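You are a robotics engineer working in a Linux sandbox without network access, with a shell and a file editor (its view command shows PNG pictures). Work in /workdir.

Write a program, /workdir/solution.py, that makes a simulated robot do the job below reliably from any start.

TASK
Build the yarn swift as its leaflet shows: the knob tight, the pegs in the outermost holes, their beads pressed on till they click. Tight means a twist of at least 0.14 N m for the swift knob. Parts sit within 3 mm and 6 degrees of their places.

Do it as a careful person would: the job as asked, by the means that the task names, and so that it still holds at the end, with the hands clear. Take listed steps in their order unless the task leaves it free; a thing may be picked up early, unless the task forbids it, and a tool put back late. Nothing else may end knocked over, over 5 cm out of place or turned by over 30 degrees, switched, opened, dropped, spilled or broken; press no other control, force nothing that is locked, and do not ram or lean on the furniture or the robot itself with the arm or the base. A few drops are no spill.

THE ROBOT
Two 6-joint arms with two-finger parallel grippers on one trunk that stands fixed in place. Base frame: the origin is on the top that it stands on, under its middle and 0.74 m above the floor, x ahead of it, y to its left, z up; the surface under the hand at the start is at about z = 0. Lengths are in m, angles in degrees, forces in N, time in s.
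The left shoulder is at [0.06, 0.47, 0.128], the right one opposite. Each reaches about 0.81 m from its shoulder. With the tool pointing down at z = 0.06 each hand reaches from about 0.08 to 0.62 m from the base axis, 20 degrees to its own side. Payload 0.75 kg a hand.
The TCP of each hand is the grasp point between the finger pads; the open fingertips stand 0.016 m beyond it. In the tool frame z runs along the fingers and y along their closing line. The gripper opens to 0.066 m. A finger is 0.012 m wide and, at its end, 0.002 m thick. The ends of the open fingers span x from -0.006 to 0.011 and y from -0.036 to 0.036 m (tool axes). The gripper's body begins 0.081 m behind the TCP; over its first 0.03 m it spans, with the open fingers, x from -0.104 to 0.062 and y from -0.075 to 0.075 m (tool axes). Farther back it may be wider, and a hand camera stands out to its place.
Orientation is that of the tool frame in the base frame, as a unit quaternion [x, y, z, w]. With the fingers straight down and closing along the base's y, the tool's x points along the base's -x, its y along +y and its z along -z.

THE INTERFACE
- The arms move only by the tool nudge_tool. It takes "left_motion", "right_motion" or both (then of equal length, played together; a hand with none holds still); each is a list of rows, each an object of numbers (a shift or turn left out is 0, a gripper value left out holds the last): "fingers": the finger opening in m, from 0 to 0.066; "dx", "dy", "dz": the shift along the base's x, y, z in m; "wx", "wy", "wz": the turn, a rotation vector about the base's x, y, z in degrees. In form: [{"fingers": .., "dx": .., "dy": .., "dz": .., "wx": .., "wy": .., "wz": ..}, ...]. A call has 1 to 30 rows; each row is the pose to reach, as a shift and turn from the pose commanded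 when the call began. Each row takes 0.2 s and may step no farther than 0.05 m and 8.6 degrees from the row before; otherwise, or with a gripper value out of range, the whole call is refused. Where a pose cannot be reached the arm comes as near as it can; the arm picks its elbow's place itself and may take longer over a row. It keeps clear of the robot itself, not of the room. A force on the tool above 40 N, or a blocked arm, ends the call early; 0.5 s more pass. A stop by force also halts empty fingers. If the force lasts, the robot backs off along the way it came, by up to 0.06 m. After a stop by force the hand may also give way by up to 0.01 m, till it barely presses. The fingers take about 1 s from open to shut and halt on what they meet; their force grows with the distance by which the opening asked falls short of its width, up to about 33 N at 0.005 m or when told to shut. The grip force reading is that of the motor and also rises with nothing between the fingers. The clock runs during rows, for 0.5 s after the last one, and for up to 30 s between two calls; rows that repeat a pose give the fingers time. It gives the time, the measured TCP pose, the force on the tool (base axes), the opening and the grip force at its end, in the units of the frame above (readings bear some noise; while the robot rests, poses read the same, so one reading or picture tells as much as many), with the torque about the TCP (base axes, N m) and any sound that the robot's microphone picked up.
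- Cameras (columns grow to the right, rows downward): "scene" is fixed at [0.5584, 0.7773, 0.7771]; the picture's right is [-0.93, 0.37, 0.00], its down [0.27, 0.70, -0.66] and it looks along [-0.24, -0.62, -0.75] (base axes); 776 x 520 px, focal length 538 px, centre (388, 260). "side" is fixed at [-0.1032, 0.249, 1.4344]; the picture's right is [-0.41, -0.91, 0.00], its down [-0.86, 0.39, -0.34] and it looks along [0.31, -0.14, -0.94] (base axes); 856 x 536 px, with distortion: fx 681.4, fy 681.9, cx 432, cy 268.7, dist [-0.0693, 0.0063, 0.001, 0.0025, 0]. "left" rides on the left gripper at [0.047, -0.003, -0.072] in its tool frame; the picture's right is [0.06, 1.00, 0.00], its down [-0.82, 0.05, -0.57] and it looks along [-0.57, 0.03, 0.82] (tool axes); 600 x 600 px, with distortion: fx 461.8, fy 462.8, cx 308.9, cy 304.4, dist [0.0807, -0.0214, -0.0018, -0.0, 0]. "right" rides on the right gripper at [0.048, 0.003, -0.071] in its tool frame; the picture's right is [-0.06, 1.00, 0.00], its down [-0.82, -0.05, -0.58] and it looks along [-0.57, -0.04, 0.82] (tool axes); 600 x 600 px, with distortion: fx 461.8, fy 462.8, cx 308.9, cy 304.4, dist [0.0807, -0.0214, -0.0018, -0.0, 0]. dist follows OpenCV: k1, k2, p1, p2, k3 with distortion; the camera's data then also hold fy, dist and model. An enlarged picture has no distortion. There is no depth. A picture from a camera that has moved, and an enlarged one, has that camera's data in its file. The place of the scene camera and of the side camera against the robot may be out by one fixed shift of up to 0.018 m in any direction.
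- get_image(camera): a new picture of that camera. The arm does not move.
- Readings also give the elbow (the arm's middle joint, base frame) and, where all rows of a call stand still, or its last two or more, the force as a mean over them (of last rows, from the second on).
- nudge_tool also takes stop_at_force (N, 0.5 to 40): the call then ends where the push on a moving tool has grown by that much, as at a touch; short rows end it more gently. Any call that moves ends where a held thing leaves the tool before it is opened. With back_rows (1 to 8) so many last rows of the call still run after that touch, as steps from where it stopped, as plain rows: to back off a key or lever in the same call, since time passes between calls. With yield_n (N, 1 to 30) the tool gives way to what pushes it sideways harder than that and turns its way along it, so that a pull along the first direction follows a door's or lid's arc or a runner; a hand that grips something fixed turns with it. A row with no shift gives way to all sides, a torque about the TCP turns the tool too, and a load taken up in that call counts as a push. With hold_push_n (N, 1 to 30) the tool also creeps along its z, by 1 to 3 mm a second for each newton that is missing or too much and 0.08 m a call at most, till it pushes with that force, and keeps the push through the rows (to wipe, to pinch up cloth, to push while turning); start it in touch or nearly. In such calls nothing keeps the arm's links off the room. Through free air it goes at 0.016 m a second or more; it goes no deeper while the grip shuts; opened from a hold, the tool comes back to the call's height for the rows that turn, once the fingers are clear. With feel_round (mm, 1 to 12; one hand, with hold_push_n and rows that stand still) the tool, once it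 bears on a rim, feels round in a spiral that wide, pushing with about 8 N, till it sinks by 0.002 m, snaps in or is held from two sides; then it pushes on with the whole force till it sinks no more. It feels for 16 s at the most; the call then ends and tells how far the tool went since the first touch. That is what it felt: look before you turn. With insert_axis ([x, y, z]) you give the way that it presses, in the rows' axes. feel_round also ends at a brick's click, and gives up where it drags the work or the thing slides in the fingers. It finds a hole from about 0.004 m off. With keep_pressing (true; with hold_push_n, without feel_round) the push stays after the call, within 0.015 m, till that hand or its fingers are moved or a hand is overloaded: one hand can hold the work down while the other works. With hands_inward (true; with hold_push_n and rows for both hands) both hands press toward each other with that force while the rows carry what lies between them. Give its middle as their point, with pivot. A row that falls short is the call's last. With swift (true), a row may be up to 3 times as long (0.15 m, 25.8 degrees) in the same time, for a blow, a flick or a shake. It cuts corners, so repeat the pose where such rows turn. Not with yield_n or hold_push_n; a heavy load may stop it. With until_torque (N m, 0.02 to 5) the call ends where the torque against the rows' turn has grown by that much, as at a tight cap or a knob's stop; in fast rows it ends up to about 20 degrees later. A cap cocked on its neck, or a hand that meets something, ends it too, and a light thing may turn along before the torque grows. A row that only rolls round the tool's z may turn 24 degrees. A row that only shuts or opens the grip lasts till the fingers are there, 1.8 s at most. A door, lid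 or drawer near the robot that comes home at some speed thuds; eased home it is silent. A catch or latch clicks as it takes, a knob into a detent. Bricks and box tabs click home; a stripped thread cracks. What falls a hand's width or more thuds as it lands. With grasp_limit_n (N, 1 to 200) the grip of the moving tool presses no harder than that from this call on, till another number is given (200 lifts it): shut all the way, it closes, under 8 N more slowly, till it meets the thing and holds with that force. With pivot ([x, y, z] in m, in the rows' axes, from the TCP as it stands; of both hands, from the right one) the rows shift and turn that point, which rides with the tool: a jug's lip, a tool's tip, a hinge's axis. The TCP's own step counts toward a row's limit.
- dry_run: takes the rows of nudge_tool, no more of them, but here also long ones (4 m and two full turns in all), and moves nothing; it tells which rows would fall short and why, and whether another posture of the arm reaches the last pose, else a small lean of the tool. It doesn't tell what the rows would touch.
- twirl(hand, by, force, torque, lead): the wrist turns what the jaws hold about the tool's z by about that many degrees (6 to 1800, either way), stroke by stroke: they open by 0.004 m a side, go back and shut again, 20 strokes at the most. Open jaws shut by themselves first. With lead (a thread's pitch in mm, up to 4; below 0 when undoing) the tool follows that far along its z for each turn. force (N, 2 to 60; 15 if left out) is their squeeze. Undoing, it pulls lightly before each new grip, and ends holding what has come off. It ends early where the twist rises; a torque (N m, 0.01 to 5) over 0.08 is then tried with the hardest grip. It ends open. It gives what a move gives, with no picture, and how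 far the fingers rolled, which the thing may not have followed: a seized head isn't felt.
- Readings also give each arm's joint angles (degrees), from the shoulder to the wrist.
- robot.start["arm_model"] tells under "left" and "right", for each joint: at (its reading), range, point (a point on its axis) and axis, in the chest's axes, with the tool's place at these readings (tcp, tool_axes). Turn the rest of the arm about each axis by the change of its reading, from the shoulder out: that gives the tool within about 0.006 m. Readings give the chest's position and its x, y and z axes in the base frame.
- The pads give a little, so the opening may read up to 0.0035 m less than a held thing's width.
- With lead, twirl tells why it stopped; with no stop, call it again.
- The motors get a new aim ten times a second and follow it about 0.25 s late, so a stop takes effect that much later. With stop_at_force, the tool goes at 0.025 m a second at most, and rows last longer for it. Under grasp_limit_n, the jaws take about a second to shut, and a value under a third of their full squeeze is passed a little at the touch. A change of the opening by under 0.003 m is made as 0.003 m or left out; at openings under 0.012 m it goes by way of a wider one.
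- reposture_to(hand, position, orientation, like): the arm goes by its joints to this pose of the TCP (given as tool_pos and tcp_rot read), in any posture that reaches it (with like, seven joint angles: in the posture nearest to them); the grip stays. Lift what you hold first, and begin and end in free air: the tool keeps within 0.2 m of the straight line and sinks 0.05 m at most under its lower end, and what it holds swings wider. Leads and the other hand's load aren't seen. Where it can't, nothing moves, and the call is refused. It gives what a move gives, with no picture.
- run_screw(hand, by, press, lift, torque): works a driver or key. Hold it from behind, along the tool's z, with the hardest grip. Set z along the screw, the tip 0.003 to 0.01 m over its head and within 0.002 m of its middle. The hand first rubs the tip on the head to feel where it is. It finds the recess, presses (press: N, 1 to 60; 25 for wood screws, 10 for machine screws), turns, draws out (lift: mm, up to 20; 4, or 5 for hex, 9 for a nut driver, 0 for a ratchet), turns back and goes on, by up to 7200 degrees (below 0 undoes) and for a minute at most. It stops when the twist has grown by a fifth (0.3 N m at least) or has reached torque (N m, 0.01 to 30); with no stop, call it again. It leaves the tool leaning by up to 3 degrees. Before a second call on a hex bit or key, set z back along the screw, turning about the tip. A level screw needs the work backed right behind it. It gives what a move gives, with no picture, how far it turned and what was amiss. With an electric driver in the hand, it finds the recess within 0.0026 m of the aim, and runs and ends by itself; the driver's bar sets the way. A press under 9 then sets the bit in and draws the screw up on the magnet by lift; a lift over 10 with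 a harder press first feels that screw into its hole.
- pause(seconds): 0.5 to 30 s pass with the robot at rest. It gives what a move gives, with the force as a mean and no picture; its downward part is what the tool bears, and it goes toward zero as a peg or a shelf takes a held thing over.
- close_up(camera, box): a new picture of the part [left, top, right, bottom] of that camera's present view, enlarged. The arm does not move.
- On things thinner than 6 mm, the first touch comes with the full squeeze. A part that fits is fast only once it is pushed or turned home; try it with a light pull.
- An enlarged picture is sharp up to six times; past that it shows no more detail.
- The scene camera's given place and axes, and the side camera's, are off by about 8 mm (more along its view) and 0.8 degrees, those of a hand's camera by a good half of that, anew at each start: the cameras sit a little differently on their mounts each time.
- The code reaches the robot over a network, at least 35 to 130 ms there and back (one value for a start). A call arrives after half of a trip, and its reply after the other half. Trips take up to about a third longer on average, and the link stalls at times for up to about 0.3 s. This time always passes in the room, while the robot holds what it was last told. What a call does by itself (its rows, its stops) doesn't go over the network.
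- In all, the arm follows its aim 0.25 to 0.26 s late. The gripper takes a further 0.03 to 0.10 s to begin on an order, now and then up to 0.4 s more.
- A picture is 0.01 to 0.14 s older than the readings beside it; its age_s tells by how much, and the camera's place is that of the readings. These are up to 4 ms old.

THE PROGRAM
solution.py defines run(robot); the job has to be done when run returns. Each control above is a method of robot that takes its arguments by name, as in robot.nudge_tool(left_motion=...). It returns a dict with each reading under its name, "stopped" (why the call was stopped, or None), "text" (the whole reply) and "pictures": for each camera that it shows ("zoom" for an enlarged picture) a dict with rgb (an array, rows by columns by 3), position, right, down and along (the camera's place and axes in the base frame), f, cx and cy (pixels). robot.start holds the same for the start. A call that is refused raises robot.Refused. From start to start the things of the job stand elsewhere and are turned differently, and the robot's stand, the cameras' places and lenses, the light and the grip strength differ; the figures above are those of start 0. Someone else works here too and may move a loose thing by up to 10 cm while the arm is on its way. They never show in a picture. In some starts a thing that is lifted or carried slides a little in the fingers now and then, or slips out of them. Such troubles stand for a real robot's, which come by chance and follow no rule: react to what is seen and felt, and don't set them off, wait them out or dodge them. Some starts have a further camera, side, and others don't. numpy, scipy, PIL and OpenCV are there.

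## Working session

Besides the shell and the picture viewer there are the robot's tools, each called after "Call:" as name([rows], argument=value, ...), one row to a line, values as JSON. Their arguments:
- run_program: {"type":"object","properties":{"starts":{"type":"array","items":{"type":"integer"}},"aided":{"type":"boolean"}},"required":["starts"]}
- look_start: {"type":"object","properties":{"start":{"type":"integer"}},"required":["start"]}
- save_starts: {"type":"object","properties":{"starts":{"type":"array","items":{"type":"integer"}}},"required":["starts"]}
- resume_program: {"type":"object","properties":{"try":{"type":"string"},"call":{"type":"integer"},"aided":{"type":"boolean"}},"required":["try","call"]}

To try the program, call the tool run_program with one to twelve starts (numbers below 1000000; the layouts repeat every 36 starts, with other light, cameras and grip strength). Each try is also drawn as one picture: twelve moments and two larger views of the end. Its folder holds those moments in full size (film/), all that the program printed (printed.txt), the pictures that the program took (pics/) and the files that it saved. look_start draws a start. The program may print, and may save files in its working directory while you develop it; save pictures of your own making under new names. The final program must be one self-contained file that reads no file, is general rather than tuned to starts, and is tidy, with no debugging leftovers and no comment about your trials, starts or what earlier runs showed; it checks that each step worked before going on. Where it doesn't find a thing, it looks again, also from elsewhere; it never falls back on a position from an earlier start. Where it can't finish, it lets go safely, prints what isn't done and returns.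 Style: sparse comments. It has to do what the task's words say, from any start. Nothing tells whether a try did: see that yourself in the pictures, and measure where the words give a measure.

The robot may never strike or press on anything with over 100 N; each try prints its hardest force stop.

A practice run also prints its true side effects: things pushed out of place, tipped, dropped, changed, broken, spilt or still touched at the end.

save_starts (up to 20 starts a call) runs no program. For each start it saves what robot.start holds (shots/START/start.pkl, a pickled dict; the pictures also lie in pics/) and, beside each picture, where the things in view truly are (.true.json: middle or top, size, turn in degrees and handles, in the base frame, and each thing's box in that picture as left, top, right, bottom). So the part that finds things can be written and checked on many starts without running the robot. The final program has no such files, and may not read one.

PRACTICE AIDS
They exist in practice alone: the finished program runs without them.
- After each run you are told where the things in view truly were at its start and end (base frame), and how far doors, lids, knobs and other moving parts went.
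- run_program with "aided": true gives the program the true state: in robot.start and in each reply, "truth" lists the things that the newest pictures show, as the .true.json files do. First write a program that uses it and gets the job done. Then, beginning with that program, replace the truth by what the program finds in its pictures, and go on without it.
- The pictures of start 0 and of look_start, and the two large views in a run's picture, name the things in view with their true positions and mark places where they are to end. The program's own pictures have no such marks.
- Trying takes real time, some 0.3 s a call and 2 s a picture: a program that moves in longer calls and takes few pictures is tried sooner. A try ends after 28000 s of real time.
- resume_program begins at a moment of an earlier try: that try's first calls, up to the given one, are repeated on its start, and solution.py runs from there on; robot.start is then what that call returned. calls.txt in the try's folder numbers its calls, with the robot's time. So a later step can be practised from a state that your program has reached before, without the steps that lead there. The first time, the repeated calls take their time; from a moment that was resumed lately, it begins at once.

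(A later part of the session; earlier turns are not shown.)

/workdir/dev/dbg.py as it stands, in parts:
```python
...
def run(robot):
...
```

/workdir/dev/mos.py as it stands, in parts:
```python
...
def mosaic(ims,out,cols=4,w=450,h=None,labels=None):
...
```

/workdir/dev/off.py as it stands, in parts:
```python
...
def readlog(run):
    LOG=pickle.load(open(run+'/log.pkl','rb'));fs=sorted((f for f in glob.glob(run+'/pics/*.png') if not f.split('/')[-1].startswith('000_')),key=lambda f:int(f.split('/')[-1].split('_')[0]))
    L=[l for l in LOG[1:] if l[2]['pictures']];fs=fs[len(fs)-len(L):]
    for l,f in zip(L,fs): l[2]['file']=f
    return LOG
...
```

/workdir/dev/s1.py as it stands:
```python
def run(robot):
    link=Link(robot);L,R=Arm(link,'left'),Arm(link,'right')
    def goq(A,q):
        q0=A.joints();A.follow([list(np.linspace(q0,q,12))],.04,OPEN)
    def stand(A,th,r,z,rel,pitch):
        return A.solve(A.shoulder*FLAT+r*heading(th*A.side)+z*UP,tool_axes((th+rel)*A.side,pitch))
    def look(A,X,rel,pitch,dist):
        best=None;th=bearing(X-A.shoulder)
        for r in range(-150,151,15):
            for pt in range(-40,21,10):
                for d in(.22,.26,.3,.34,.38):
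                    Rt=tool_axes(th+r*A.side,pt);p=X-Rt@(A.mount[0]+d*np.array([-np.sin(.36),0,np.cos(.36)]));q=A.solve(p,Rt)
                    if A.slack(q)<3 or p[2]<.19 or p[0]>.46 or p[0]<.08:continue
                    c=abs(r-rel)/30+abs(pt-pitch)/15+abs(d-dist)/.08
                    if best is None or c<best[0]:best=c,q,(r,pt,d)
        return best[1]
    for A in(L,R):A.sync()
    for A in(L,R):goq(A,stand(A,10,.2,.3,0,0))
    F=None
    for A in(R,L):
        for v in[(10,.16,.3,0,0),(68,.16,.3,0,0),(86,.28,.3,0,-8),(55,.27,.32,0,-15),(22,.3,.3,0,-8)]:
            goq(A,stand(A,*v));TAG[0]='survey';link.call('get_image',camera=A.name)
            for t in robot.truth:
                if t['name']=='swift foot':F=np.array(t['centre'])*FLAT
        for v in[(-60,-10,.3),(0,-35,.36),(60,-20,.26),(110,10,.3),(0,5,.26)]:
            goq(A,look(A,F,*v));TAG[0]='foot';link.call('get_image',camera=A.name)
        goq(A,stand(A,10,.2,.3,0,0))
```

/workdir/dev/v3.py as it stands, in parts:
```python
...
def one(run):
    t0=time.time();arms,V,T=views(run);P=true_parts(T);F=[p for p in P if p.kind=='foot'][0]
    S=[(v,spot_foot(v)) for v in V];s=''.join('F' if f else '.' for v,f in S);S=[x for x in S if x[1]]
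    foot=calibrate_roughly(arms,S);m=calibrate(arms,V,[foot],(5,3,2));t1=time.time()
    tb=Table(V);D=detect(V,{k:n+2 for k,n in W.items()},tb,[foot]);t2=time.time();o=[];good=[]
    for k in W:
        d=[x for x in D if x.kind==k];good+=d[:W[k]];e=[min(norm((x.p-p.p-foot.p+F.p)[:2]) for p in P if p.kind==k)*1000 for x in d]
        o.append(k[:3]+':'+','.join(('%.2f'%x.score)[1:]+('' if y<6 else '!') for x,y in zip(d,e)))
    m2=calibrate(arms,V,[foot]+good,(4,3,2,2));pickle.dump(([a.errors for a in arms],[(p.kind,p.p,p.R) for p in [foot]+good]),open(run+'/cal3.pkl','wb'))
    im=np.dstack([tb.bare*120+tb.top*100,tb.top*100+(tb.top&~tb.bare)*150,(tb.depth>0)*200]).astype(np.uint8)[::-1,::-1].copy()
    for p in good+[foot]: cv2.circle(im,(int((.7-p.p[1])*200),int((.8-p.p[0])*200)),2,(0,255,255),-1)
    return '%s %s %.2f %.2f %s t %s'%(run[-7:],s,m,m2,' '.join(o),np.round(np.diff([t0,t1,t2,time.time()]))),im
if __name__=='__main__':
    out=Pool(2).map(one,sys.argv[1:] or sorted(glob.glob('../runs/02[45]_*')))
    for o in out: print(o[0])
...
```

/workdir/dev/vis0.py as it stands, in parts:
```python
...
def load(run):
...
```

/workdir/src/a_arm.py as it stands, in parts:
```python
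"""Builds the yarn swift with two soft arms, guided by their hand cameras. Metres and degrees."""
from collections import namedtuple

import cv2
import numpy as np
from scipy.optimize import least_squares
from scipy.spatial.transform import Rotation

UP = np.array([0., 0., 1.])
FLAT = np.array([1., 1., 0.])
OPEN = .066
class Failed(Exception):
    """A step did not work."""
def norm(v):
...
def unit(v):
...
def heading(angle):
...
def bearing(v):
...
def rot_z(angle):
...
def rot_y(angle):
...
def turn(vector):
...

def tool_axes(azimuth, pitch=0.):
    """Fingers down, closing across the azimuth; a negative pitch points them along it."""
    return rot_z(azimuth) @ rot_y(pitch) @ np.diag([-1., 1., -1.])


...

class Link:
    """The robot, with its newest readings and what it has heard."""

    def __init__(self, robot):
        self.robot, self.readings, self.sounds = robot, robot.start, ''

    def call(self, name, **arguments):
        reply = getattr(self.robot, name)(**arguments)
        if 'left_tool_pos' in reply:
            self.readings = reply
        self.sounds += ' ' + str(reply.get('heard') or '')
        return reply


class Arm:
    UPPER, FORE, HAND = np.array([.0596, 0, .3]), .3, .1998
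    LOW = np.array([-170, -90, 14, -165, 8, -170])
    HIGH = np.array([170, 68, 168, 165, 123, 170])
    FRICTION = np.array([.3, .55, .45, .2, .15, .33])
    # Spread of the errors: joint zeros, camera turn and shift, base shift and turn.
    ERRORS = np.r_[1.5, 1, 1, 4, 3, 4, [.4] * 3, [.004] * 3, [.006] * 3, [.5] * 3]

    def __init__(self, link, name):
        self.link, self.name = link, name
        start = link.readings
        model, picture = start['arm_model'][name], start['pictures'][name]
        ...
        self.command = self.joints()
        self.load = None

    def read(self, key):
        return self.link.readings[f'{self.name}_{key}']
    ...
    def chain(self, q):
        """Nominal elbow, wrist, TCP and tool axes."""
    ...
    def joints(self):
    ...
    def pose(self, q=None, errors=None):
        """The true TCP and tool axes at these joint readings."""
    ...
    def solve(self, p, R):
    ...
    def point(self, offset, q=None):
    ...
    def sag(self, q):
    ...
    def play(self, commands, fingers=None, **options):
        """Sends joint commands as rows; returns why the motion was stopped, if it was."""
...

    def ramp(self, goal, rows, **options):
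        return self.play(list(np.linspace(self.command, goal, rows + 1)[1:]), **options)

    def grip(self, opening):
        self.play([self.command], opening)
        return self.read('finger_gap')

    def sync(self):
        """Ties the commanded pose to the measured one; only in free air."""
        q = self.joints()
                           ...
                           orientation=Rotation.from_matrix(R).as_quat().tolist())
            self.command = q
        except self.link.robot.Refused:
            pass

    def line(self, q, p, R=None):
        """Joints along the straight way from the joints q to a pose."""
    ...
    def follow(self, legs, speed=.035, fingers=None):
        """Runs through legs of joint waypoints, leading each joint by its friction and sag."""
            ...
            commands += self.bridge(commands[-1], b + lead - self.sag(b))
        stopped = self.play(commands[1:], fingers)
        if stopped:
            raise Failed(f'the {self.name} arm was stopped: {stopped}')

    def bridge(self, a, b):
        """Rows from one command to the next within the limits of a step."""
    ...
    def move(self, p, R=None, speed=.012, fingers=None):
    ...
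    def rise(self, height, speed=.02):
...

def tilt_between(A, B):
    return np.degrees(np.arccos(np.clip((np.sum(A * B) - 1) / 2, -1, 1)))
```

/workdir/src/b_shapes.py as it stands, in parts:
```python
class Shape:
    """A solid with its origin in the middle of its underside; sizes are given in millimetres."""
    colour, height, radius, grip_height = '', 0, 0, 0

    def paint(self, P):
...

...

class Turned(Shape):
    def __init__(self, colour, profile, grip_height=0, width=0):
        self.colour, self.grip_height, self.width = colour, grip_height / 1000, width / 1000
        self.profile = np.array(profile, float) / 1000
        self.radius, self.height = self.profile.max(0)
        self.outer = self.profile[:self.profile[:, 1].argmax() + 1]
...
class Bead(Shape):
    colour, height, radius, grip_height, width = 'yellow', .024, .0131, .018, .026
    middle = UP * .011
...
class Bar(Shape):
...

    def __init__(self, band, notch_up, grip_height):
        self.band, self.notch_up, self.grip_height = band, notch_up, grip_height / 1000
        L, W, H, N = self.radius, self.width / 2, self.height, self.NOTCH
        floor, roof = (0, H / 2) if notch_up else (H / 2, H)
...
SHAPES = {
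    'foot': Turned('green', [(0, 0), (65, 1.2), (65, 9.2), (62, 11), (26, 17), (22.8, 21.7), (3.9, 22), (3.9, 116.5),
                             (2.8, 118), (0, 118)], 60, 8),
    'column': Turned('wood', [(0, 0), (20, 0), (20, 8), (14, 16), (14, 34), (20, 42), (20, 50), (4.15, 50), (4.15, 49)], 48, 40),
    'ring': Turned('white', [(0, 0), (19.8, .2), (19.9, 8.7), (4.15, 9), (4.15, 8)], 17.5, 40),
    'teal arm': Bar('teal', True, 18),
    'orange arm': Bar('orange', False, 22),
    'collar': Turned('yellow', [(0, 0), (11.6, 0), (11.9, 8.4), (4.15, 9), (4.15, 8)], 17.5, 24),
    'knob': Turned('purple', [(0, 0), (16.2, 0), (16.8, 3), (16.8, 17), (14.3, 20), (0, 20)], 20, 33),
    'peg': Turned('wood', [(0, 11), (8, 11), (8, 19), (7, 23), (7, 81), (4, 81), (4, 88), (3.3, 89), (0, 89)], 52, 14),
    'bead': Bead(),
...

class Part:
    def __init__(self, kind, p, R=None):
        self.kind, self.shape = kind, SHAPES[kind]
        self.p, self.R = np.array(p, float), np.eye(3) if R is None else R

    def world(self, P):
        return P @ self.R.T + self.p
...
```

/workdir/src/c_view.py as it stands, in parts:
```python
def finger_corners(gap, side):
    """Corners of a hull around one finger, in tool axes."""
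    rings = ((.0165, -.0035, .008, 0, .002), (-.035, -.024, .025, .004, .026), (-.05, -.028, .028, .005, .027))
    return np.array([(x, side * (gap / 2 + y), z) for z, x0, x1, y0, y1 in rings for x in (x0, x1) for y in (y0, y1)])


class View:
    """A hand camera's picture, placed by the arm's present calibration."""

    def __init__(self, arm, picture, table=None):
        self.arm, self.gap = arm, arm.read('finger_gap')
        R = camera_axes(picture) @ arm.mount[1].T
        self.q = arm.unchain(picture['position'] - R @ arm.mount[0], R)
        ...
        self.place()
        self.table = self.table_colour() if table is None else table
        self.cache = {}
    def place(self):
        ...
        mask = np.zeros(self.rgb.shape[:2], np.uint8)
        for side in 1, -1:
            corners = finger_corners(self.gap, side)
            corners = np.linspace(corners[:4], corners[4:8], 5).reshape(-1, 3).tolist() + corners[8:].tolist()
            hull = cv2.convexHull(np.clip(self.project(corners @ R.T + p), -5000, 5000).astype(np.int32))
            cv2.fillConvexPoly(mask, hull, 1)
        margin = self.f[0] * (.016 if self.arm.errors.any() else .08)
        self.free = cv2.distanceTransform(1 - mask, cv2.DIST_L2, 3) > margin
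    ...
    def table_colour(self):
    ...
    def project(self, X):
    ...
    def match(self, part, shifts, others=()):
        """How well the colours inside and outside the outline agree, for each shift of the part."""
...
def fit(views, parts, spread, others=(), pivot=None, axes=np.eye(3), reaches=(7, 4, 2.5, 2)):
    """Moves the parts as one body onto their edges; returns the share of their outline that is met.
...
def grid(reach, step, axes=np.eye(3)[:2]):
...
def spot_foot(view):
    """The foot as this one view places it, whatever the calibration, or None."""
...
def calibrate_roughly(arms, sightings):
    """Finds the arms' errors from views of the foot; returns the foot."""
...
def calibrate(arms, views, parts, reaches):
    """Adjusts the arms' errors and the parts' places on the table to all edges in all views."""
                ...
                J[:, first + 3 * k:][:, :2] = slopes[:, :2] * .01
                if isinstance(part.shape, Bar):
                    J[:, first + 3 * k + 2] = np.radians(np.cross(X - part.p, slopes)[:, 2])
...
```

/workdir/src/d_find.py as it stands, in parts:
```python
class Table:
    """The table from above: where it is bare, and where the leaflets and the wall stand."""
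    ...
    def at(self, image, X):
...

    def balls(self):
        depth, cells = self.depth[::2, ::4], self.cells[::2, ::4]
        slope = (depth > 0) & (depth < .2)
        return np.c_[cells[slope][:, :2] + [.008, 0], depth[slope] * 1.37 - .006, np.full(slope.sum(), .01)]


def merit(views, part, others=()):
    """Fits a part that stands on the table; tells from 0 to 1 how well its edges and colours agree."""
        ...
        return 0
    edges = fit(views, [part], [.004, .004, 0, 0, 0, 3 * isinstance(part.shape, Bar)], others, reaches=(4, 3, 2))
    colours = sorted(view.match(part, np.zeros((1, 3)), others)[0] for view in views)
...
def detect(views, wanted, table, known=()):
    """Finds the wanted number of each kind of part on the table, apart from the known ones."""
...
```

View /workdir/view/m.png

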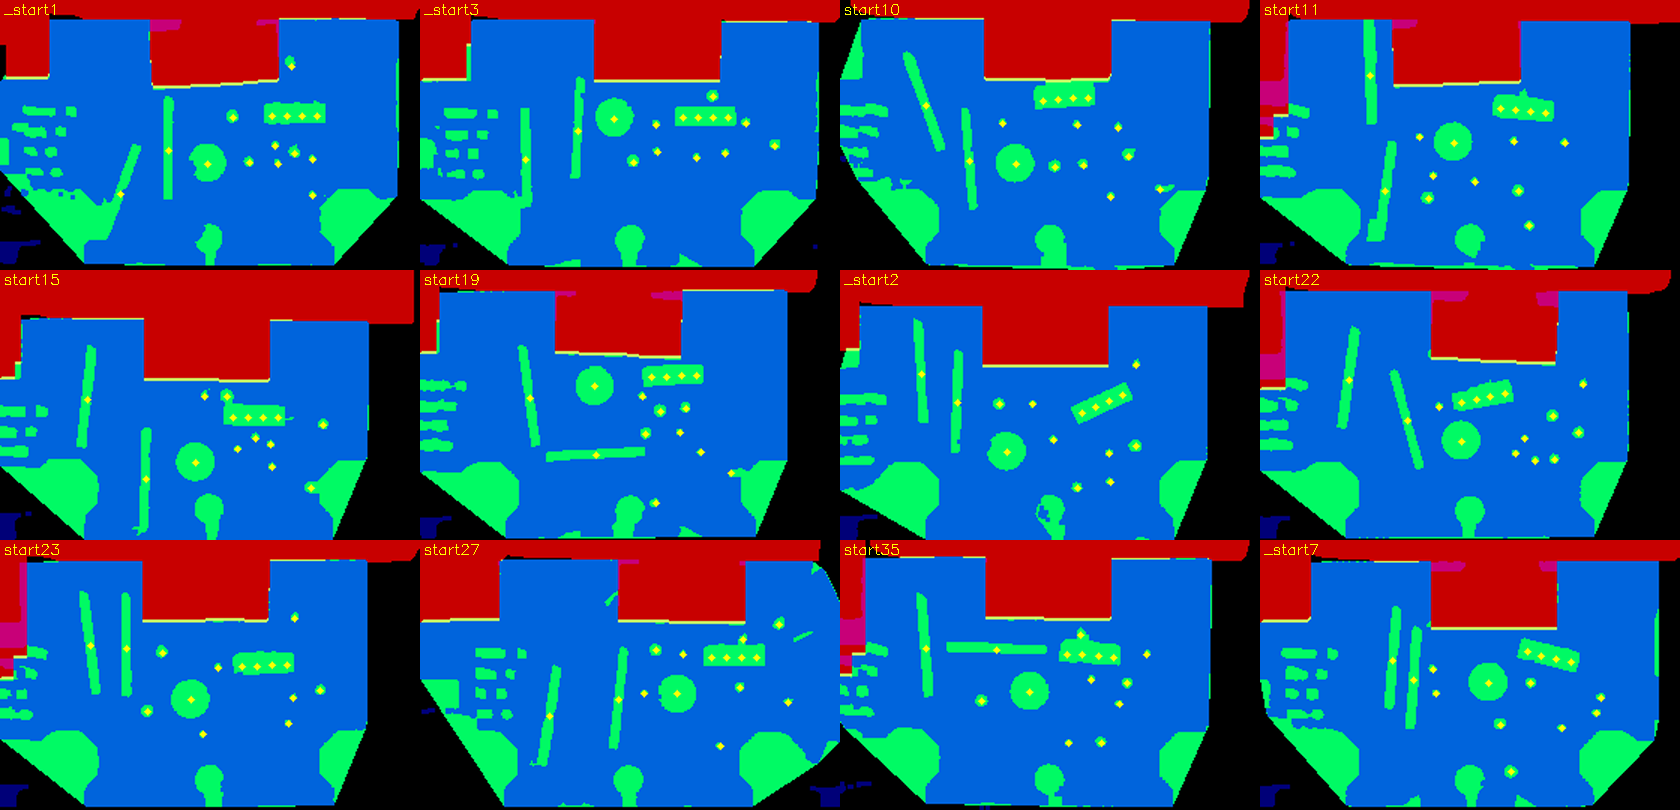

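```bash
cd /workdir && python3 - <<'E'
s=open('src/a_arm.py').read()
s=s.replace("from collections import namedtuple\n","from collections import namedtuple\nfrom functools import lru_cache\n")
s=s.replace("from scipy.optimize import least_squares\n","from scipy.optimize import least_squares\nfrom scipy.spatial.distance import cdist\n")
s=s.replace('''

def tilt_between(A, B):
    return np.degrees(np.arccos(np.clip((np.sum(A * B) - 1) / 2, -1, 1)))
''','')
s=s.replace('''def tool_axes(''','''def tilt_between(A, B):
    return np.degrees(np.arccos(np.clip((np.sum(A * B) - 1) / 2, -1, 1)))


def align(a, b):
    """The smallest rotation that takes the direction a to b."""
    return turn(unit(np.cross(a, b)) * np.degrees(np.arccos(np.clip(a @ b, -1, 1))))


def segment_distance(X, a, b):
    t = np.clip(((X - a) * (b - a)).sum(-1) / np.maximum(norm(b - a) ** 2, 1e-12), 0, 1)
    return norm(X - a - t[..., None] * (b - a))


def ball_line(a, b, radius, count):
    return np.c_[np.linspace(a, b, count), np.full(count, radius)]


def ball_ring(middle, reach, radius):
    around = np.linspace(0, 360, int(5 * reach / radius), endpoint=False)
    return np.array([[*(middle + reach * heading(a)), radius] for a in around])


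def tool_axes(''')
s=s.replace('''class Link:
    """The robot, with its newest readings and what it has heard."""

    def __init__(self, robot):
        self.robot, self.readings, self.sounds = robot, robot.start, ''

    def call(self, name, **arguments):
        reply = getattr(self.robot, name)(**arguments)
''','''@lru_cache
def hand_boxes(gap):
    """Lowest and highest corners of boxes around the hand, in tool axes."""
    z = np.array([16, 9, 1, -10, -26, -46, -70])
    grown, y = np.minimum((16 - z[1:]) / 58, 1), gap * 500
    boxes = [((-4 - 24 * g, side * y, low), (8 + 20 * g, side * (y + 2 + 25 * g), high))
             for g, low, high in zip(grown, z[1:], z) for side in (1, -1)]
    boxes += [((-25, -75, -98), (25, 75, -70)), ((25, -14, -95), (63, 14, -72)),
              ((-120, -25, -140), (0, 25, -90)), ((-42, -42, -230), (42, 42, -98))]
    return np.min(boxes, 1) / 1000, np.max(boxes, 1) / 1000


class Link:
    """The robot, with its newest readings and what it has heard."""

    def __init__(self, robot):
        self.robot, self.readings, self.sounds, self.adrift = robot, robot.start, '', {'left', 'right'}

    def call(self, name, **arguments):
        try:
            reply = getattr(self.robot, name)(**arguments)
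        except self.robot.Refused as refusal:
            raise Failed(f'{name} was refused: {refusal}')
        if reply.get('stopped'):
            self.adrift = {'left', 'right'}
''')
s=s.replace("LOW = np.array([-170, -90, 14, -165, 8, -170])","LOW = np.array([-170, -90, 20, -165, 8, -170])")
s=s.replace('''        self.load = None

''','''        self.load = self.offset = self.load_axes = self.table_colour = None

''')
s=s.replace('''            self.command = q
        except self.link.robot.Refused:
            pass
''','''        except Failed:
            return
        self.command = q
        self.link.adrift.discard(self.name)
''')
s+='''
    def nudge(self, offset, shift, rows=2):
        """Shifts a point of the hand a little, by the three joints that do so most finely."""
        q, step = self.joints(), np.zeros(6)
        step[[1, 3, 4]] = np.linalg.solve(self.rates(offset)[:, [1, 3, 4]], shift)
        self.push(q - self.sag(q) + (abs(step) > .08) * (.9 * step + self.FRICTION * np.sign(step)), rows)

    def settle(self, offset, X, tolerance=.0005, tries=5):
        for _ in range(tries):
            miss = X - self.point(offset)
            miss[2] *= abs(miss[2]) > 2 * tolerance
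            if norm(miss) < tolerance:
                return
            self.nudge(offset, miss)

    def relax(self):
        self.push(self.joints() - self.sag(self.joints()), 2)

    def rub(self, offset, X, tries):
        """Slides a point of the load over a rim towards X, pressing lightly; tells whether it dropped in."""
        drag, last = .0015, None
        for k in range(tries):
            q, P, rates = self.joints(), self.point(offset), self.rates(offset)
            if P[2] < X[2] - .002:
                break
            miss, touching = (X - P)[:2], P[2] < X[2] + .002
            if last is not None:
                went = (P - last[0])[:2] @ last[1] / (last[1] @ last[1])
                drag = np.clip(drag + .001 * (went < .4) - .0007 * (went > 1.6), .0005, .005)
            if touching and norm(miss) < .0007:
                miss = .001 * heading(137 * k)[:2]
            last = (P, miss) if touching else None
            lean = np.linalg.solve(rates[:2, 3:5], miss * (1 + drag / norm(miss) if touching else .5))
            goal = self.command.copy()
            goal[3:5] = lean + (q[3:5] + self.FRICTION[3:5] * np.clip(lean / .15, -1, 1) if touching else goal[3:5])
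            goal[1] = q[1] + (X[2] - P[2] - .0035) / rates[2, 1] + self.FRICTION[1] - self.sag(q)[1]
            self.push(goal, 5)
        return self.point(offset)[2] < X[2] - .002

    def roll(self, angle, step=22, **options):
        """Turns about the tool's z, clockwise from above; returns why it was stopped, if it was."""
        return self.play(np.linspace(self.command, self.command + np.eye(6)[5] * angle, int(abs(angle) / step) + 2)[1:], **options)

    def take(self, part):
        p, R = self.pose()
        self.load, self.offset, self.load_axes = part, (part.p - p) @ R, R.T @ part.R

    def carry(self):
        if self.load:
            p, R = self.pose()
            self.load.p, self.load.R = p + R @ self.offset, R @ self.load_axes

    def gap(self):
        return round(self.read('finger_gap'), 3)

    def balls(self):
        """The arm with its load, as an obstacle."""
        q = self.joints()
        (p, R), (elbow, wrist) = self.pose(), self.chain(q + self.errors[:6])[:2]
        P = np.vstack([np.stack(np.meshgrid(*[np.linspace(a, b, int((b - a) / .025) + 2) for a, b in zip(*box)]), -1).reshape(-1, 3)
                       for box in zip(*hand_boxes(self.gap()))])
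        self.carry()
        return np.vstack([np.c_[P @ R.T + p, np.full(len(P), .005)], ball_line(elbow, wrist, .04, 8),
                          ball_line(self.shoulder, elbow, .045, 8), self.load.balls() if self.load else np.zeros((0, 4))])

    def clearance(self, q, gap, balls, loaded=False):
        """How near the arm would come to the balls or to itself."""
        (p, R), (elbow, wrist) = self.pose(q), self.chain(q + self.errors[:6])[:2]
        room = (segment_distance(balls[:, :3], elbow, wrist) - balls[:, 3]).min() - .04
        own = [ball_line(self.shoulder * FLAT + .04 * UP, self.shoulder, .055, 3), ball_line(self.shoulder, elbow, .04, 8),
               ball_line(elbow, .7 * wrist + .3 * elbow, .015, 8)]
        balls = np.vstack([balls[norm(balls[:, :3] - p + .06 * R[:, 2]) < .25], *own])
        P, (low, high) = (balls[:, :3] - p) @ R, hand_boxes(gap)
        distance = norm(np.maximum(np.maximum(low - P[:, None], P[:, None] - high), 0)).min(1)
        if loaded:
            held = self.load.shape.balls()
            distance = np.minimum(distance, (cdist(P, held[:, :3] @ self.load_axes.T + self.offset) - held[:, 3]).min(1))
        return min(room, (distance - balls[:, 3]).min())
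'''
s=s.replace('''    def ramp(self, goal, rows, **options):
        return self.play(list(np.linspace(self.command, goal, rows + 1)[1:]), **options)
''','''    def run(self, commands, fingers=None):
        stopped = self.play(commands, fingers)
        if stopped:
            raise Failed(f'the {self.name} arm was stopped: {stopped}')

    def push(self, goal, rows):
        self.run(np.linspace(self.command, goal, max(rows, len(self.bridge(self.command, goal))) + 1)[1:])
''')
s=s.replace('''        stopped = self.play(commands[1:], fingers)
        if stopped:
            raise Failed(f'the {self.name} arm was stopped: {stopped}')
''','''        self.run(commands[1:], fingers)
''')
s=s.replace("        return self.read('finger_gap')\n\n    def sync","        return self.gap()\n\n    def sync")
open('src/a_arm.py','w').write(s)

s=open('src/b_shapes.py').read()
s=s.replace('''    """A solid with its origin in the middle of its underside; sizes are given in millimetres."""
    colour, height, radius, grip_height = '', 0, 0, 0
''','''    """A solid with its origin in the middle of its underside."""
    colour, height, radius = '', 0, 0
''')
s=s.replace('''    def __init__(self, colour, profile, grip_height=0, width=0):
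        self.colour, self.grip_height, self.width = colour, grip_height / 1000, width / 1000
        self.profile = np.array(profile, float) / 1000
''','''    def __init__(self, colour, millimetres):
        self.colour, self.profile = colour, np.array(millimetres) / 1000
''')
s=s.replace("    def balls(self):\n        z = np","    @lru_cache\n    def balls(self):\n        z = np")
s=s.replace("    def balls(self):\n        return np.array([[x, y","    @lru_cache\n    def balls(self):\n        return np.array([[x, y")
s=s.replace("colour, height, radius, grip_height, width = 'yellow', .024, .0131, .018, .026","colour, height, radius = 'yellow', .024, .0131")
s=s.replace('''    def __init__(self, band, notch_up, grip_height):
        self.band, self.notch_up, self.grip_height = band, notch_up, grip_height / 1000
''','''    def __init__(self, band, notch_up):
        self.band, self.notch_up = band, notch_up
''')
for x in(', 60, 8)',', 48, 40)',', 17.5, 40)',', 17.5, 24)',', 20, 33)',', 52, 14)'): s=s.replace(']'+x,'])')
s=s.replace("True, 18)","True)").replace("False, 22)","False)")
s=s.replace('''

class Part:
    def __init__(self, kind, p, R=None):
        self.kind, self.shape = kind, SHAPES[kind]
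''','''
# Where a part is held: its width there, the height on the part and how far beyond the TCP the pads touch.
Hold = namedtuple('Hold', 'width height bite')
HOLDS = {
    'foot': Hold(.008, .056, 0), 'column': Hold(.039, .046, .002), 'ring': Hold(.04, .005, .0125),
    'teal arm': Hold(.028, .005, .0125), 'orange arm': Hold(.028, .012, .01), 'collar': Hold(.024, .005, .0125),
    'knob': Hold(.033, .01, .009), 'peg': Hold(.014, .045, 0), 'bead': Hold(.026, .011, .007),
}
# The parts on the spindle in their order, and the heights of their undersides.
SEATS = {'column': .022, 'ring': .072, 'teal arm': .081, 'orange arm': .081, 'collar': .097, 'knob': .107}
KIT = {**dict.fromkeys(SEATS, 1), 'peg': 4, 'bead': 4}


class Part:
    def __init__(self, kind, p, R=None):
        self.kind, self.shape, self.hold = kind, SHAPES[kind], HOLDS[kind]
        self.is_bar = isinstance(self.shape, Bar)
''')
open('src/b_shapes.py','w').write(s)

s=open('src/c_view.py').read()
s=s.replace("if isinstance(part.shape, Bar):","if part.is_bar:")
s=s.replace('''    def __init__(self, arm, picture, table=None):
        self.arm, self.gap = arm, arm.read('finger_gap')
''','''    def __init__(self, arm, picture, screens=()):
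        self.arm, self.gap, self.screens = arm, arm.read('finger_gap'), screens
''')
s=s.replace("self.table = self.table_colour() if table is None else table","self.table = self.table_colour() if arm.table_colour is None else arm.table_colour")
s=s.replace('''        for side in 1, -1:
            corners = finger_corners(self.gap, side)
            corners = np.linspace(corners[:4], corners[4:8], 5).reshape(-1, 3).tolist() + corners[8:].tolist()
            hull = cv2.convexHull(np.clip(self.project(corners @ R.T + p), -5000, 5000).astype(np.int32))
            cv2.fillConvexPoly(mask, hull, 1)
''','''        for corners in [finger_corners(self.gap, side) @ R.T + p for side in (1, -1)] + [
                box for box in self.screens if ((box - self.p) @ self.R[:, 2]).min() > .02]:
            cv2.fillConvexPoly(mask, cv2.convexHull(np.clip(self.project(corners), -5000, 5000).astype(np.int32)), 1)
''')
s=s.replace('''    return np.array([(x, side * (gap / 2 + y), z) for z, x0, x1, y0, y1 in rings for x in (x0, x1) for y in (y0, y1)])
''','''    rings = [*np.linspace(*rings[:2], 5), rings[2]]
    return np.array([(x, side * (gap / 2 + y), z) for z, x0, x1, y0, y1 in rings for x in (x0, x1) for y in (y0, y1)])
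''')
open('src/c_view.py','w').write(s)

s=open('src/d_find.py').read()
s=s.replace("3 * isinstance(part.shape, Bar)","3 * part.is_bar")
s=s.replace('''    def balls(self):
        depth, cells = self.depth[::2, ::4], self.cells[::2, ::4]
        slope = (depth > 0) & (depth < .2)
        return np.c_[cells[slope][:, :2] + [.008, 0], depth[slope] * 1.37 - .006, np.full(slope.sum(), .01)]
''','''    def balls(self, parts):
        """The leaning leaflets, and whatever else covers the table apart from these parts."""
        depth, cells = self.depth[::2, ::4], self.cells[::2, ::4]
        slope = (depth > 0) & (depth < .2)
        leaflets = np.c_[cells[slope][:, :2] + [.008, 0], depth[slope] * 1.37 - .006, np.full(slope.sum(), .01)]
        covered = (self.top > 0) & ~self.bare & (self.depth == 0)
        for part in parts:
            half = part.R[:, 0] * (part.shape.radius - .014) * part.is_bar
            reach = .028 if part.is_bar else part.shape.radius + .014
            covered &= (segment_distance(self.cells, part.p - half, part.p + half) > reach) | (part.kind == 'peg')
        covered = cv2.erode(np.uint8(covered), np.ones((3, 3)))
        cells = self.cells[::2, ::2][cv2.dilate(covered, np.ones((2, 2)))[::2, ::2] > 0]
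        return np.vstack([leaflets, np.c_[cells + .013 * UP, np.full(len(cells), .007)]])
''')
s+='''

def relocate(views, parts, reach, others=(), step=.0015):
    """Shifts parts that stand on the table to where their colours fit best."""
    shifts = grid(reach, step)
    scores = sum(view.match(part, shifts, [*parts, *others]) for view in views for part in parts)
    best = shifts[np.argmax(scores - .1 * norm(shifts) / reach)]
    for part in parts:
        part.p = part.p + best
'''
open('src/d_find.py','w').write(s)
E
cat > src/e_plan.py <<'E'

Placing = namedtuple('Placing', 'cost p R')
Plan = namedtuple('Plan', 'cost arm p R offset')
NOWHERE = Placing(np.inf, None, None)


def opening_for(part):
    return min(part.hold.width + .022, OPEN)


class Scene:
    """What stands where, and how the arms get at it."""
    POLE = np.vstack([ball_ring(.03 * UP, .032, .02), ball_line(.06 * UP, .1 * UP, .037, 3),
                      ball_line(.12 * UP, [-.06, 0, .5], .03, 14)])

    def __init__(self, arms):
        self.arms, self.loose, self.swift = arms, [], []
        self.table, self.fixed, self.helper = None, self.POLE, None

    def other(self, arm):
        return self.arms[1 - self.arms.index(arm)]

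    def obstacles(self, arm=None, without=()):
        """Balls around all things, and around the other arm if one is named."""
        held = [a.load for a in self.arms]
        balls = [part.balls() for part in self.loose + self.swift if part not in without and part not in held]
        return np.vstack([self.fixed, *balls, *([self.other(arm).balls()] if arm else [])])

    def upward(self, arm, q, height):
        p, R = arm.pose(q)
        if height < p[2] + .002:
            return [q]
        inward = unit((arm.shoulder - p) * FLAT)
        tops = p * FLAT + height * UP + np.arange(0, .15, .006)[:, None] * inward
        return arm.line(q, next((top for top in tops if arm.solve(top, R)[2] > arm.LOW[2] + 3), tops[0]))

    def route(self, arm, start, goal, gap):
        """The lowest clear way up, across and down, or None."""
        balls, loaded = self.obstacles(arm), arm.load is not None

        def room(q):
            return min(arm.clearance(q, g, balls, loaded) for g in {gap, arm.gap()})

        def lowest(q):
            return arm.point(arm.offset if loaded else .016 * UP, q)[2]

        for margin in .022, .012:
            for height in np.arange(min(arm.pose(start)[0][2], arm.pose(goal)[0][2]), .37, .015):
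                up, down = self.upward(arm, start, height), self.upward(arm, goal, height)
                across = np.linspace(up[-1], down[-1], int(abs(up[-1] - down[-1]).max() / 2.5) + 2)
                if (all(arm.slack(q) > -2 and lowest(q) > .03 and room(q) > margin for q in across) and
                        all(min(map(room, leg)) > min(room(leg[0]) - .002, .003) for leg in (up, down))):
                    return [leg for leg in (up, list(across), down[::-1]) if len(leg) > 1]
        return None

    def rest_pose(self, arm):
        return arm.solve(arm.shoulder * FLAT + .2 * heading(10 * arm.side) + .3 * UP, tool_axes(10 * arm.side))

    def rests(self, arm):
        return norm(arm.pose()[0] - arm.pose(self.rest_pose(arm))[0]) < .04

    def travel(self, arm, goal, fingers=None):
        other = self.other(arm)
        if other is not self.helper and other.load is None and not self.rests(other):
            self.park(other)
        self.drive(arm, goal, fingers)

    def park(self, arm):
        self.drive(arm, self.rest_pose(arm))

    def drive(self, arm, goal, fingers=None):
        if arm.name in arm.link.adrift:
            arm.sync()
        gap, start = arm.gap() if fingers is None else fingers, arm.joints()
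        legs = self.route(arm, start, goal, gap)
        for via in [] if legs else [self.rest_pose(arm) + np.eye(6)[5] * roll for roll in (0, 90, -90)]:
            halves = self.route(arm, start, via, gap), self.route(arm, via, goal, gap)
            if all(halves):
                legs = halves[0] + halves[1]
                break
        if not legs:
            raise Failed(f'no clear way for the {arm.name} arm')
        arm.follow(legs, fingers=fingers)

    def placing(self, arm, X, offset, R, turns, gap, balls, rises=(0, .02, .045)):
        """The best of these turns about the vertical for a hand whose point at offset is to be at X."""
        best = NOWHERE
        for angle in turns:
            S = rot_z(angle) @ R
            way = [arm.solve(X - S @ offset + rise * UP, S) for rise in rises]
            slack = min(map(arm.slack, way))
            if slack <= 0:
                continue
            cost = 4 / (slack + 2) + (way[0][5] / 130) ** 2 + abs(way[0][3]) / 40
            if cost < best.cost:
                room = min(arm.clearance(q, gap, balls) for q in way)
                cost += (.01 / room) ** 2 if room > .001 else np.inf
                best = min(best, Placing(cost, X - S @ offset, S), key=lambda placing: placing.cost)
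        return best

    def plan(self, part, target, pick_balls, place_balls, arms=None, rises=(0, .02, .045)):
        """The best arm and grip to bring a part to a target point, or None."""
        plans = []
        for arm in arms or self.arms:
            for pitch in (0,) if part.kind == 'knob' else (0, -10, -20, -30, -40, 15):
                base = abs(pitch) / 12
                if any(plan.cost < base for plan in plans):
                    continue
                R, touch = tool_axes(0, pitch), np.array([.002 * (part.kind != 'knob'), 0, part.hold.bite])
                tip = max(R[2] @ (touch - (x, 0, .016)) for x in (-.004, .008))
                offset = touch - R[2] * max(part.hold.height, tip + .0015)
                anyhow = np.arange(0, 360, 15)
                turns = bearing(part.R[:, 0]) + np.array([0, 180]) if part.is_bar else anyhow
                pick = self.placing(arm, part.p, offset, R, turns, opening_for(part), pick_balls)
                if pick.cost < np.inf:
                    place = self.placing(arm, target, offset, R, anyhow, part.hold.width + .012, place_balls, rises)
                    plans.append(Plan(base + pick.cost + place.cost, arm, pick.p, pick.R, offset))
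        return min((plan for plan in plans if plan.cost < np.inf), key=lambda plan: plan.cost, default=None)

    def viewpoint(self, arm, X, aside=0, pitch=0, distance=.26):
        """Joints from which the camera sees X, about as far away and aside from the arm's plane as asked."""
        balls, sight = self.obstacles(), rot_y(-20) @ UP
        choices = [(abs(a - aside) / 30 + abs(b - pitch) / 15 + abs(d - distance) / .06, a, b, d)
                   for a in range(-150, 151, 15) for b in range(-40, 21, 10) for d in np.arange(.14, .43, .04)]
        for _, a, b, d in sorted(choices):
            R = tool_axes(bearing(X - arm.shoulder) + a * arm.side, b)
            p = X - R @ (arm.mount[0] + d * sight)
            q = arm.solve(p, R)
            if arm.slack(q) > 3 and (p[2] > .06 and arm.clearance(q, OPEN, balls) > .025 if self.table else
                                     p[2] > .19 and .08 < p[0] < .46):
                return q
        raise Failed('no place to look from')
E
cat > src/f_job.py <<'E'

SPINDLE_TOP, SPINDLE_STEP = .1177, .106
SWEEP, GRIP_ON_ARM = .165, .06


class Job(Scene):
    # Bearing from the shoulder, distance, height and pitch of the hand for the views over the table.
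    OVERVIEWS = (10, .16, .3, 0), (68, .16, .3, 0), (86, .28, .3, -8), (55, .27, .32, -15), (22, .3, .3, -8)
    FOOT_VIEWS = (-60, -10, .3), (0, -35, .36), (60, -20, .26), (110, 10, .3), (0, 5, .26)

    def __init__(self, robot):
        self.link = Link(robot)
        super().__init__([Arm(self.link, 'right'), Arm(self.link, 'left')])
        self.foot, self.ends = None, []

    def find(self, kind, parts=None):
        return [part for part in (self.loose if parts is None else parts) if part.kind == kind]

    def cross(self):
        return [part for part in self.swift if part.is_bar or part.kind in ('peg', 'bead')]

    def look(self, arm):
        other = self.other(arm)
        p, R = other.pose()
        screens = [np.array(np.meshgrid(*zip(*box))).reshape(3, -1).T @ R.T + p for box in zip(*hand_boxes(other.gap()))]
        arm.carry()
        return View(arm, self.link.call('get_image', camera=arm.name)['pictures'][arm.name], screens)

    def look_at(self, arm, X, *wishes):
        self.travel(arm, self.viewpoint(arm, X, *wishes), OPEN)
        return self.look(arm)

    def overviews(self, arm):
        views = []
        for angle, distance, height, pitch in self.OVERVIEWS:
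            p = arm.shoulder * FLAT + distance * heading(angle * arm.side) + height * UP
            self.travel(arm, arm.solve(p, tool_axes(angle * arm.side, pitch)), OPEN)
            views.append(self.look(arm))
        return views

    def survey(self):
        """Calibrates both arms on the foot, then maps the table and finds the parts."""
        views, sightings, waiting = [], [], []
        for arm in self.arms:
            views += self.overviews(arm)
            sightings += [(view, spot_foot(view)) for view in views[-len(self.OVERVIEWS):]]
            waiting.append(arm)
            while waiting and any(foot for _, foot in sightings):
                arm = waiting.pop()
                for wishes in self.FOOT_VIEWS:
                    middle = np.median([foot.p for _, foot in sightings if foot], axis=0) * FLAT
                    views.append(self.look_at(arm, middle, *wishes))
                    sightings.append((views[-1], spot_foot(views[-1])))
        if waiting:
            raise Failed('the foot was not found')
        self.foot = calibrate_roughly(self.arms, [(view, foot) for view, foot in sightings if foot])
        calibrate(self.arms, views, [self.foot], (5, 3, 2))
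        self.table = Table(views)
        self.swift, self.loose = [self.foot], detect(views, KIT, self.table, [self.foot])
        calibrate(self.arms, views, self.swift + self.loose, (4, 3, 2, 2))
        self.fixed = np.vstack([self.POLE, self.table.balls(self.swift + self.loose)])
        for arm in self.arms:
            arm.table_colour = np.median([view.table for view in views if view.arm is arm], axis=0)

    def confirm(self, view, part):
        """Whether the view shows the part about where it was; updates its place."""
        others, was = self.loose + self.swift, (part.p, part.R)
        relocate([view], [part], .009, others)
        score = merit([view], part, others)
        trace('confirm', part, score=score)
        if score < .3:
            part.p, part.R = was
        return score >= .3

    def search(self, part):
        """Finds a part that is not where it was, looking from farther and farther off."""
        arms = [arm for arm in self.arms if arm is not self.helper and arm.load is None]
        arms.sort(key=lambda arm: norm(arm.shoulder - part.p))
        known, views = [other for other in self.loose + self.swift if other is not part], []
        for aside in 0, 60, -60, None, None:
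            if aside is None:
                views += self.overviews(arms.pop(0)) if arms else []
            else:
                views.append(self.look_at(arms[0], part.p * FLAT, aside, 0, .36))
            for found in detect(views, {part.kind: 1}, self.table, known):
                if found.score > .4:
                    part.p, part.R = found.p, found.R
                    trace('found', part, score=found.score)
                    return
        raise Failed(f'the {part.kind} was not found')

    def pick(self, part, make_plan):
        """Takes a part from the table, as planned anew whenever it turns out to lie elsewhere."""
        for _ in range(5):
            plan, planned = make_plan(), (part.p, part.R)
            if not plan:
                raise Failed(f'the {part.kind} is out of reach')
            arm = plan.arm
            self.travel(arm, arm.solve(plan.p + .045 * UP, plan.R), opening_for(part))
            if not self.confirm(self.look(arm), part):
                self.search(part)
            elif norm(part.p - planned[0]) < .005:
                break
        else:
            raise Failed(f'the {part.kind} keeps moving')
        R = part.R @ planned[1].T @ plan.R
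        arm.move(part.p + .004 * UP - R @ plan.offset, R)
        arm.settle(plan.offset, part.p, .0007)
        trace('over', part, arm=arm, miss=arm.point(plan.offset) - part.p, plan=plan)
        if not -.006 < arm.grip(0) - part.hold.width < .002:
            raise Failed(f'the {part.kind} was not gripped')
        view, others = self.look(arm), self.loose + self.swift
        relocate([view], [part], .004, others, .001)
        met = fit([view], [part], [.002, .002, 0, 0, 0, 2 * part.is_bar], others)
        arm.take(part)
        trace('gripped', part, arm=arm, met=met)
        return arm

    def check_load(self, view):
        """Measures how the load lies in the fingers now."""
        arm = view.arm
        part, (p, R) = arm.load, arm.pose()
        if arm.gap() < part.hold.width - .006:
            raise Failed(f'the {part.kind} has slipped out')
        met = fit([view], [part], [.001, .0003, .0005, .3, 1.5 * (part.kind != 'bead'), .5], pivot=p + R[:, 2] * part.hold.bite, axes=R)
        arm.take(part)
        trace('load', part, arm=arm, met=met)

    def release(self, arm, rise):
        part = arm.load
        arm.grip(min(part.hold.width + .014, OPEN))
        arm.load = None
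        arm.rise(rise)

    def upright(self, arm, axis=UP):
        """Tool axes, near the present ones, that set the load along an axis."""
        R = arm.pose()[1]
        return align(R @ arm.load_axes[:, 2], axis) @ R

    def put_down(self, arm, spot):
        part = arm.load
        placing = self.placing(arm, spot, arm.offset, self.upright(arm), np.arange(0, 360, 15), opening_for(part), self.obstacles(arm))
        if placing is NOWHERE:
            raise Failed(f'no room to put the {part.kind} down')
        self.travel(arm, arm.solve(placing.p + .03 * UP, placing.R))
        arm.move(placing.p + .003 * UP, placing.R)
        arm.settle(arm.offset, spot - .001 * UP, .0007, 3)
        arm.carry()
        part.p, part.R = part.p * FLAT, rot_z(bearing(part.R[:, 0]))
        self.release(arm, .045)
        if not self.confirm(self.look(arm), part):
            self.search(part)

    def choose_site(self):
        """Where the foot should stand: in reach of both hands, with room for the cross to turn."""
        start, sites = self.foot.p, self.foot.p + grid(.26, .01)
        small = [part for part in self.loose if not part.is_bar and part.kind != 'peg']
        balls = self.obstacles(without=small + self.swift)
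        balls = balls[norm(balls[:, :2] - start[:2]) < .5]
        low, high = balls[balls[:, 2] < .03], balls[abs(balls[:, 2] - .1) < .025 + balls[:, 3]]

        def way(X):
            return segment_distance(X * FLAT, start, sites[:, None])

        sliding = (way(low[:, :3]) - low[:, 3]).min(1) - .065
        turning = (cdist(sites[:, :2], high[:, :2]) - high[:, 3]).min(1) - SWEEP
        reach = {arm: norm((sites - arm.shoulder) * FLAT) for arm in self.arms}
        bars = np.mean([part.p for part in self.loose if part.is_bar], axis=0)
        helper = min(self.arms, key=lambda arm: norm(arm.shoulder - bars))
        cost = (2 * norm(sites - start) + .3 * (norm(sites - start) > 0)
                + 1000 * np.maximum(min(sliding[len(sites) // 2], .012) - sliding, 0)
                + 150 * np.maximum(.015 - turning, 0) + 10 * np.maximum(.04 - turning, 0)
                + 200 * np.maximum(reach[helper] - .53, 0) + 200 * np.maximum(reach[self.other(helper)] - .61, 0)
                + 10 * np.maximum(np.maximum(*reach.values()) - .52, 0)
                + .3 * (way(np.array([part.p for part in small])) < .095).sum(1))
        return sites[cost.argmin()]

    def builders(self, part, site):
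        """The arms that may mount a part; pegs and beads need the other one to steady the cross."""
        return [arm for arm in self.arms if part.kind in SEATS or norm((self.other(arm).shoulder - site) * FLAT) < .55]

    def handy(self, part, site, stand_in=None):
        """Whether a part is out of the foot's way and can be taken when its turn comes."""
        if segment_distance(part.p, self.foot.p, site) < .075 + part.shape.radius and norm(site - self.foot.p) > .005:
            return False
        levels = {'column': [], 'ring': [], 'bead': np.arange(.09, .19, .016)}.get(part.kind, [.09])
        if len(levels) and norm(part.p - site) < SWEEP:
            return False
        balls = np.vstack([self.obstacles(without=[part, stand_in, *self.swift]), Part('foot', site).balls(),
                           *[ball_ring(site + z * UP, SWEEP - .01, .012) for z in levels]])
        arms = self.builders(part, site)
        target = site + SPINDLE_TOP * UP if part.kind in SEATS else site * .5 + arms[0].shoulder * .5
        plan = self.plan(part, target, balls, self.POLE, arms, (0, .025))
        return plan is not None and plan.cost < 5

    def free_spots(self, part, site):
        cells = self.table.cells[::4, ::4].reshape(-1, 3)
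        cells = cells[self.table.at(self.table.room, cells) > .07]
        balls = self.obstacles(without=[part])
        balls = balls[balls[:, 2] < .1]
        room = (cdist(cells[:, :2], balls[:, :2]) - balls[:, 3]).min(1)
        reach = np.min([abs(norm((cells - arm.shoulder) * FLAT) - .35) for arm in self.builders(part, site)], axis=0)
        cost = norm(cells - part.p) + 3 * np.maximum(reach - .12, 0) + 6 * np.maximum(.07 - room, 0)
        free = (room > .04) & (norm(cells - site) > SWEEP + .05) & (segment_distance(cells, self.foot.p, site) > .11)
        return cells[free][np.argsort(cost[free])]

    def clear_away(self, part, site):
        """Moves a part to a handy spot, or else to one where the other hand can take over."""
        def plan_to(spot):
            balls = self.obstacles(without=[part])
            return self.plan(part, spot, balls, balls)

        spots = self.free_spots(part, site)
        reaching = [arm for arm in self.arms if self.plan(part, part.p, self.obstacles(without=[part]), self.POLE, [arm])]
        reach = .55 if part.kind == 'knob' else .68
        spots = [spot for spot in spots if any(norm((spot - arm.shoulder) * FLAT) < reach for arm in reaching)]
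        shared = [spot for spot in spots if all(norm((spot - arm.shoulder) * FLAT) < reach for arm in self.arms)]
        spot = next((spot for spot in spots[:60] if self.handy(Part(part.kind, spot), site, part) and plan_to(spot)), None)
        if spot is None and len(reaching) == 1:
            spot = next((spot for spot in shared[:60] if plan_to(spot)), None)
        if spot is None:
            raise Failed(f'no spot for the {part.kind}')
        trace('away', part, spot=spot)
        arm = self.pick(part, lambda: plan_to(spot))
        arm.rise(.02)
        self.put_down(arm, spot)

    def slide_foot(self, site):
        foot, self.loose = self.foot, self.loose + [self.foot]
        try:
            balls = self.obstacles(without=[foot])
            arm = self.pick(foot, lambda: self.plan(foot, site, balls, balls, rises=(0, .04, .09)))
        finally:
            self.loose.remove(foot)

    def make_room(self):
        for _ in range(12):
            site = self.choose_site()
            trace('site', self.foot, site=site)
            movable = [part for part in self.loose if not part.is_bar and part.kind != 'peg']
            awkward = [part for part in movable if not self.handy(part, site)]
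            if awkward:
                self.clear_away(awkward[0], site)
            elif norm(site - self.foot.p) > .005:
                self.slide_foot(site)
            else:
                return
E
sed -n 1,3p src/f_job.py >/dev/null; cat > dev/p1.py <<'E'
from off import *
import off
def trace(*a,**k):pass
off.trace=trace
from multiprocessing import Pool
def job(run):
    arms,V,T=views(run);E,P=pickle.load(open(run+'/cal3.pkl','rb'))
    class Rb: start=readlog(run)[0][2]
    J=Job(Rb);J.link.readings=arms[0].link.readings
    for a,e in zip(arms,E):a.errors=e;[x for x in J.arms if x.name==a.name][0].errors=e
    for v in V:v.place()
    J.table=Table(V);P=[Part(*p) for p in P];J.foot=P[0];J.swift=P[:1];J.loose=P[1:];J.fixed=np.vstack([J.POLE,J.table.balls(P)]);return J
def plot(J,extra=()):
    im=np.full((340,560,3),255,np.uint8);U=lambda p:(int((.7-p[1])*400),int((.75-p[0])*400))
    for b in sorted(J.obstacles().tolist(),key=lambda b:b[2]): cv2.circle(im,U(b),max(1,int(b[3]*400)),(int(max(0,200-b[2]*1500)),)*2+(200,),-1)
    for a,b,r,c in extra:
        cv2.line(im,U(a),U(b),c,1);cv2.circle(im,U(b),int(r*400),c,1)
    return im
def one(run):
    J=job(run);t=time.time();site=J.choose_site();o=[];ex=[(J.foot.p,site,.065,(0,150,0)),(site,site,.165,(0,150,0))];t1=time.time();im0=J.obstacles()
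    def pick(part,mk):
        pl=mk();o.append('%s:%s%.1f'%(part.kind,pl.arm.name[0],pl.cost));J.cur=part;pl.arm.rise=lambda h:0;return pl.arm
    def put(arm,spot): ex.append((J.cur.p,spot,.015,(255,0,0)));J.cur.p=spot
    J.pick=pick;J.put_down=put
    try:
        for _ in range(8):
            aw=[p for p in J.loose if not p.is_bar and p.kind!='peg' and not J.handy(p,site)]
            if not aw:break
            J.clear_away(aw[0],site)
    except Failed as e:o.append(str(e))
    return '%s %s->%s %s %s t %.0f %.0f'%(run[-7:],J.foot.p[:2],site[:2],np.round([norm((site-a.shoulder)[:2]) for a in J.arms],2),o,t1-t,time.time()-t1),plot(J,ex)
if __name__=='__main__':
    out=Pool(2).map(one,sys.argv[1:] or sorted(glob.glob('../runs/02[45]_*')))
    for o in out: print(o[0])
    mosaic([o[1] for o in out],'/workdir/view/m.png',3,560,340,[o[0][:7] for o in out])
E
cd dev; OMP_NUM_THREADS=1 python3 p1.py
```

```text
_start1 [0.2521 0.0085]->[0.2521 0.0085] [0.52 0.5 ] ['knob:r0.7'] t 0 2
_start3 [0.4034 0.0503]->[0.2634 0.0003] [0.51 0.51] ['column:r0.6', 'collar:r0.7', 'bead:r1.0'] t 0 5
start10 [0.2522 0.1148]->[0.2422 0.0148] [0.52 0.49] ['column:r0.6', 'knob:r0.6', 'bead:r1.1', 'no spot for the bead'] t 0 22
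start11 [0.3241 0.0547]->[0.2841 0.0147] [0.53 0.51] ['collar:r0.6', 'bead:r0.7', 'no spot for the bead'] t 0 17
start15 [0.1571 0.0465]->[0.2071 0.0865] [0.58 0.41] ['knob:r2.9', 'knob:l2.8', 'bead:r1.2', 'bead:r0.6'] t 0 12
start19 [0.41   0.1154]->[0.28   0.0454] [0.56 0.48] ['knob:r3.0', 'bead:r1.6'] t 0 8
_start2 [0.1941 0.1439]->[0.2241 0.0839] [0.58 0.42] ['bead:r1.7', 'bead:r0.7'] t 0 4
start22 [0.2294 0.0279]->[0.1894 0.0779] [0.56 0.41] ['no spot for the knob'] t 0 3
start23 [0.266 0.063]->[0.266 0.063] [0.57 0.46] ['knob:r2.9', 'knob:l2.4', 'bead:r0.8', 'bead:r1.1'] t 0 6
start27 [ 0.2852 -0.1586]->[ 0.2052 -0.0486] [0.45 0.54] ['bead:r0.9', 'bead:r6.8'] t 0 9
start35 [0.2926 0.0663]->[0.2326 0.0163] [0.52 0.49] ['bead:r1.5', 'bead:r1.1', 'bead:r7.1'] t 0 5
_start7 [ 0.3234 -0.0607]->[ 0.2734 -0.0007] [0.52 0.52] ['no spot for the bead'] t 0 12
```

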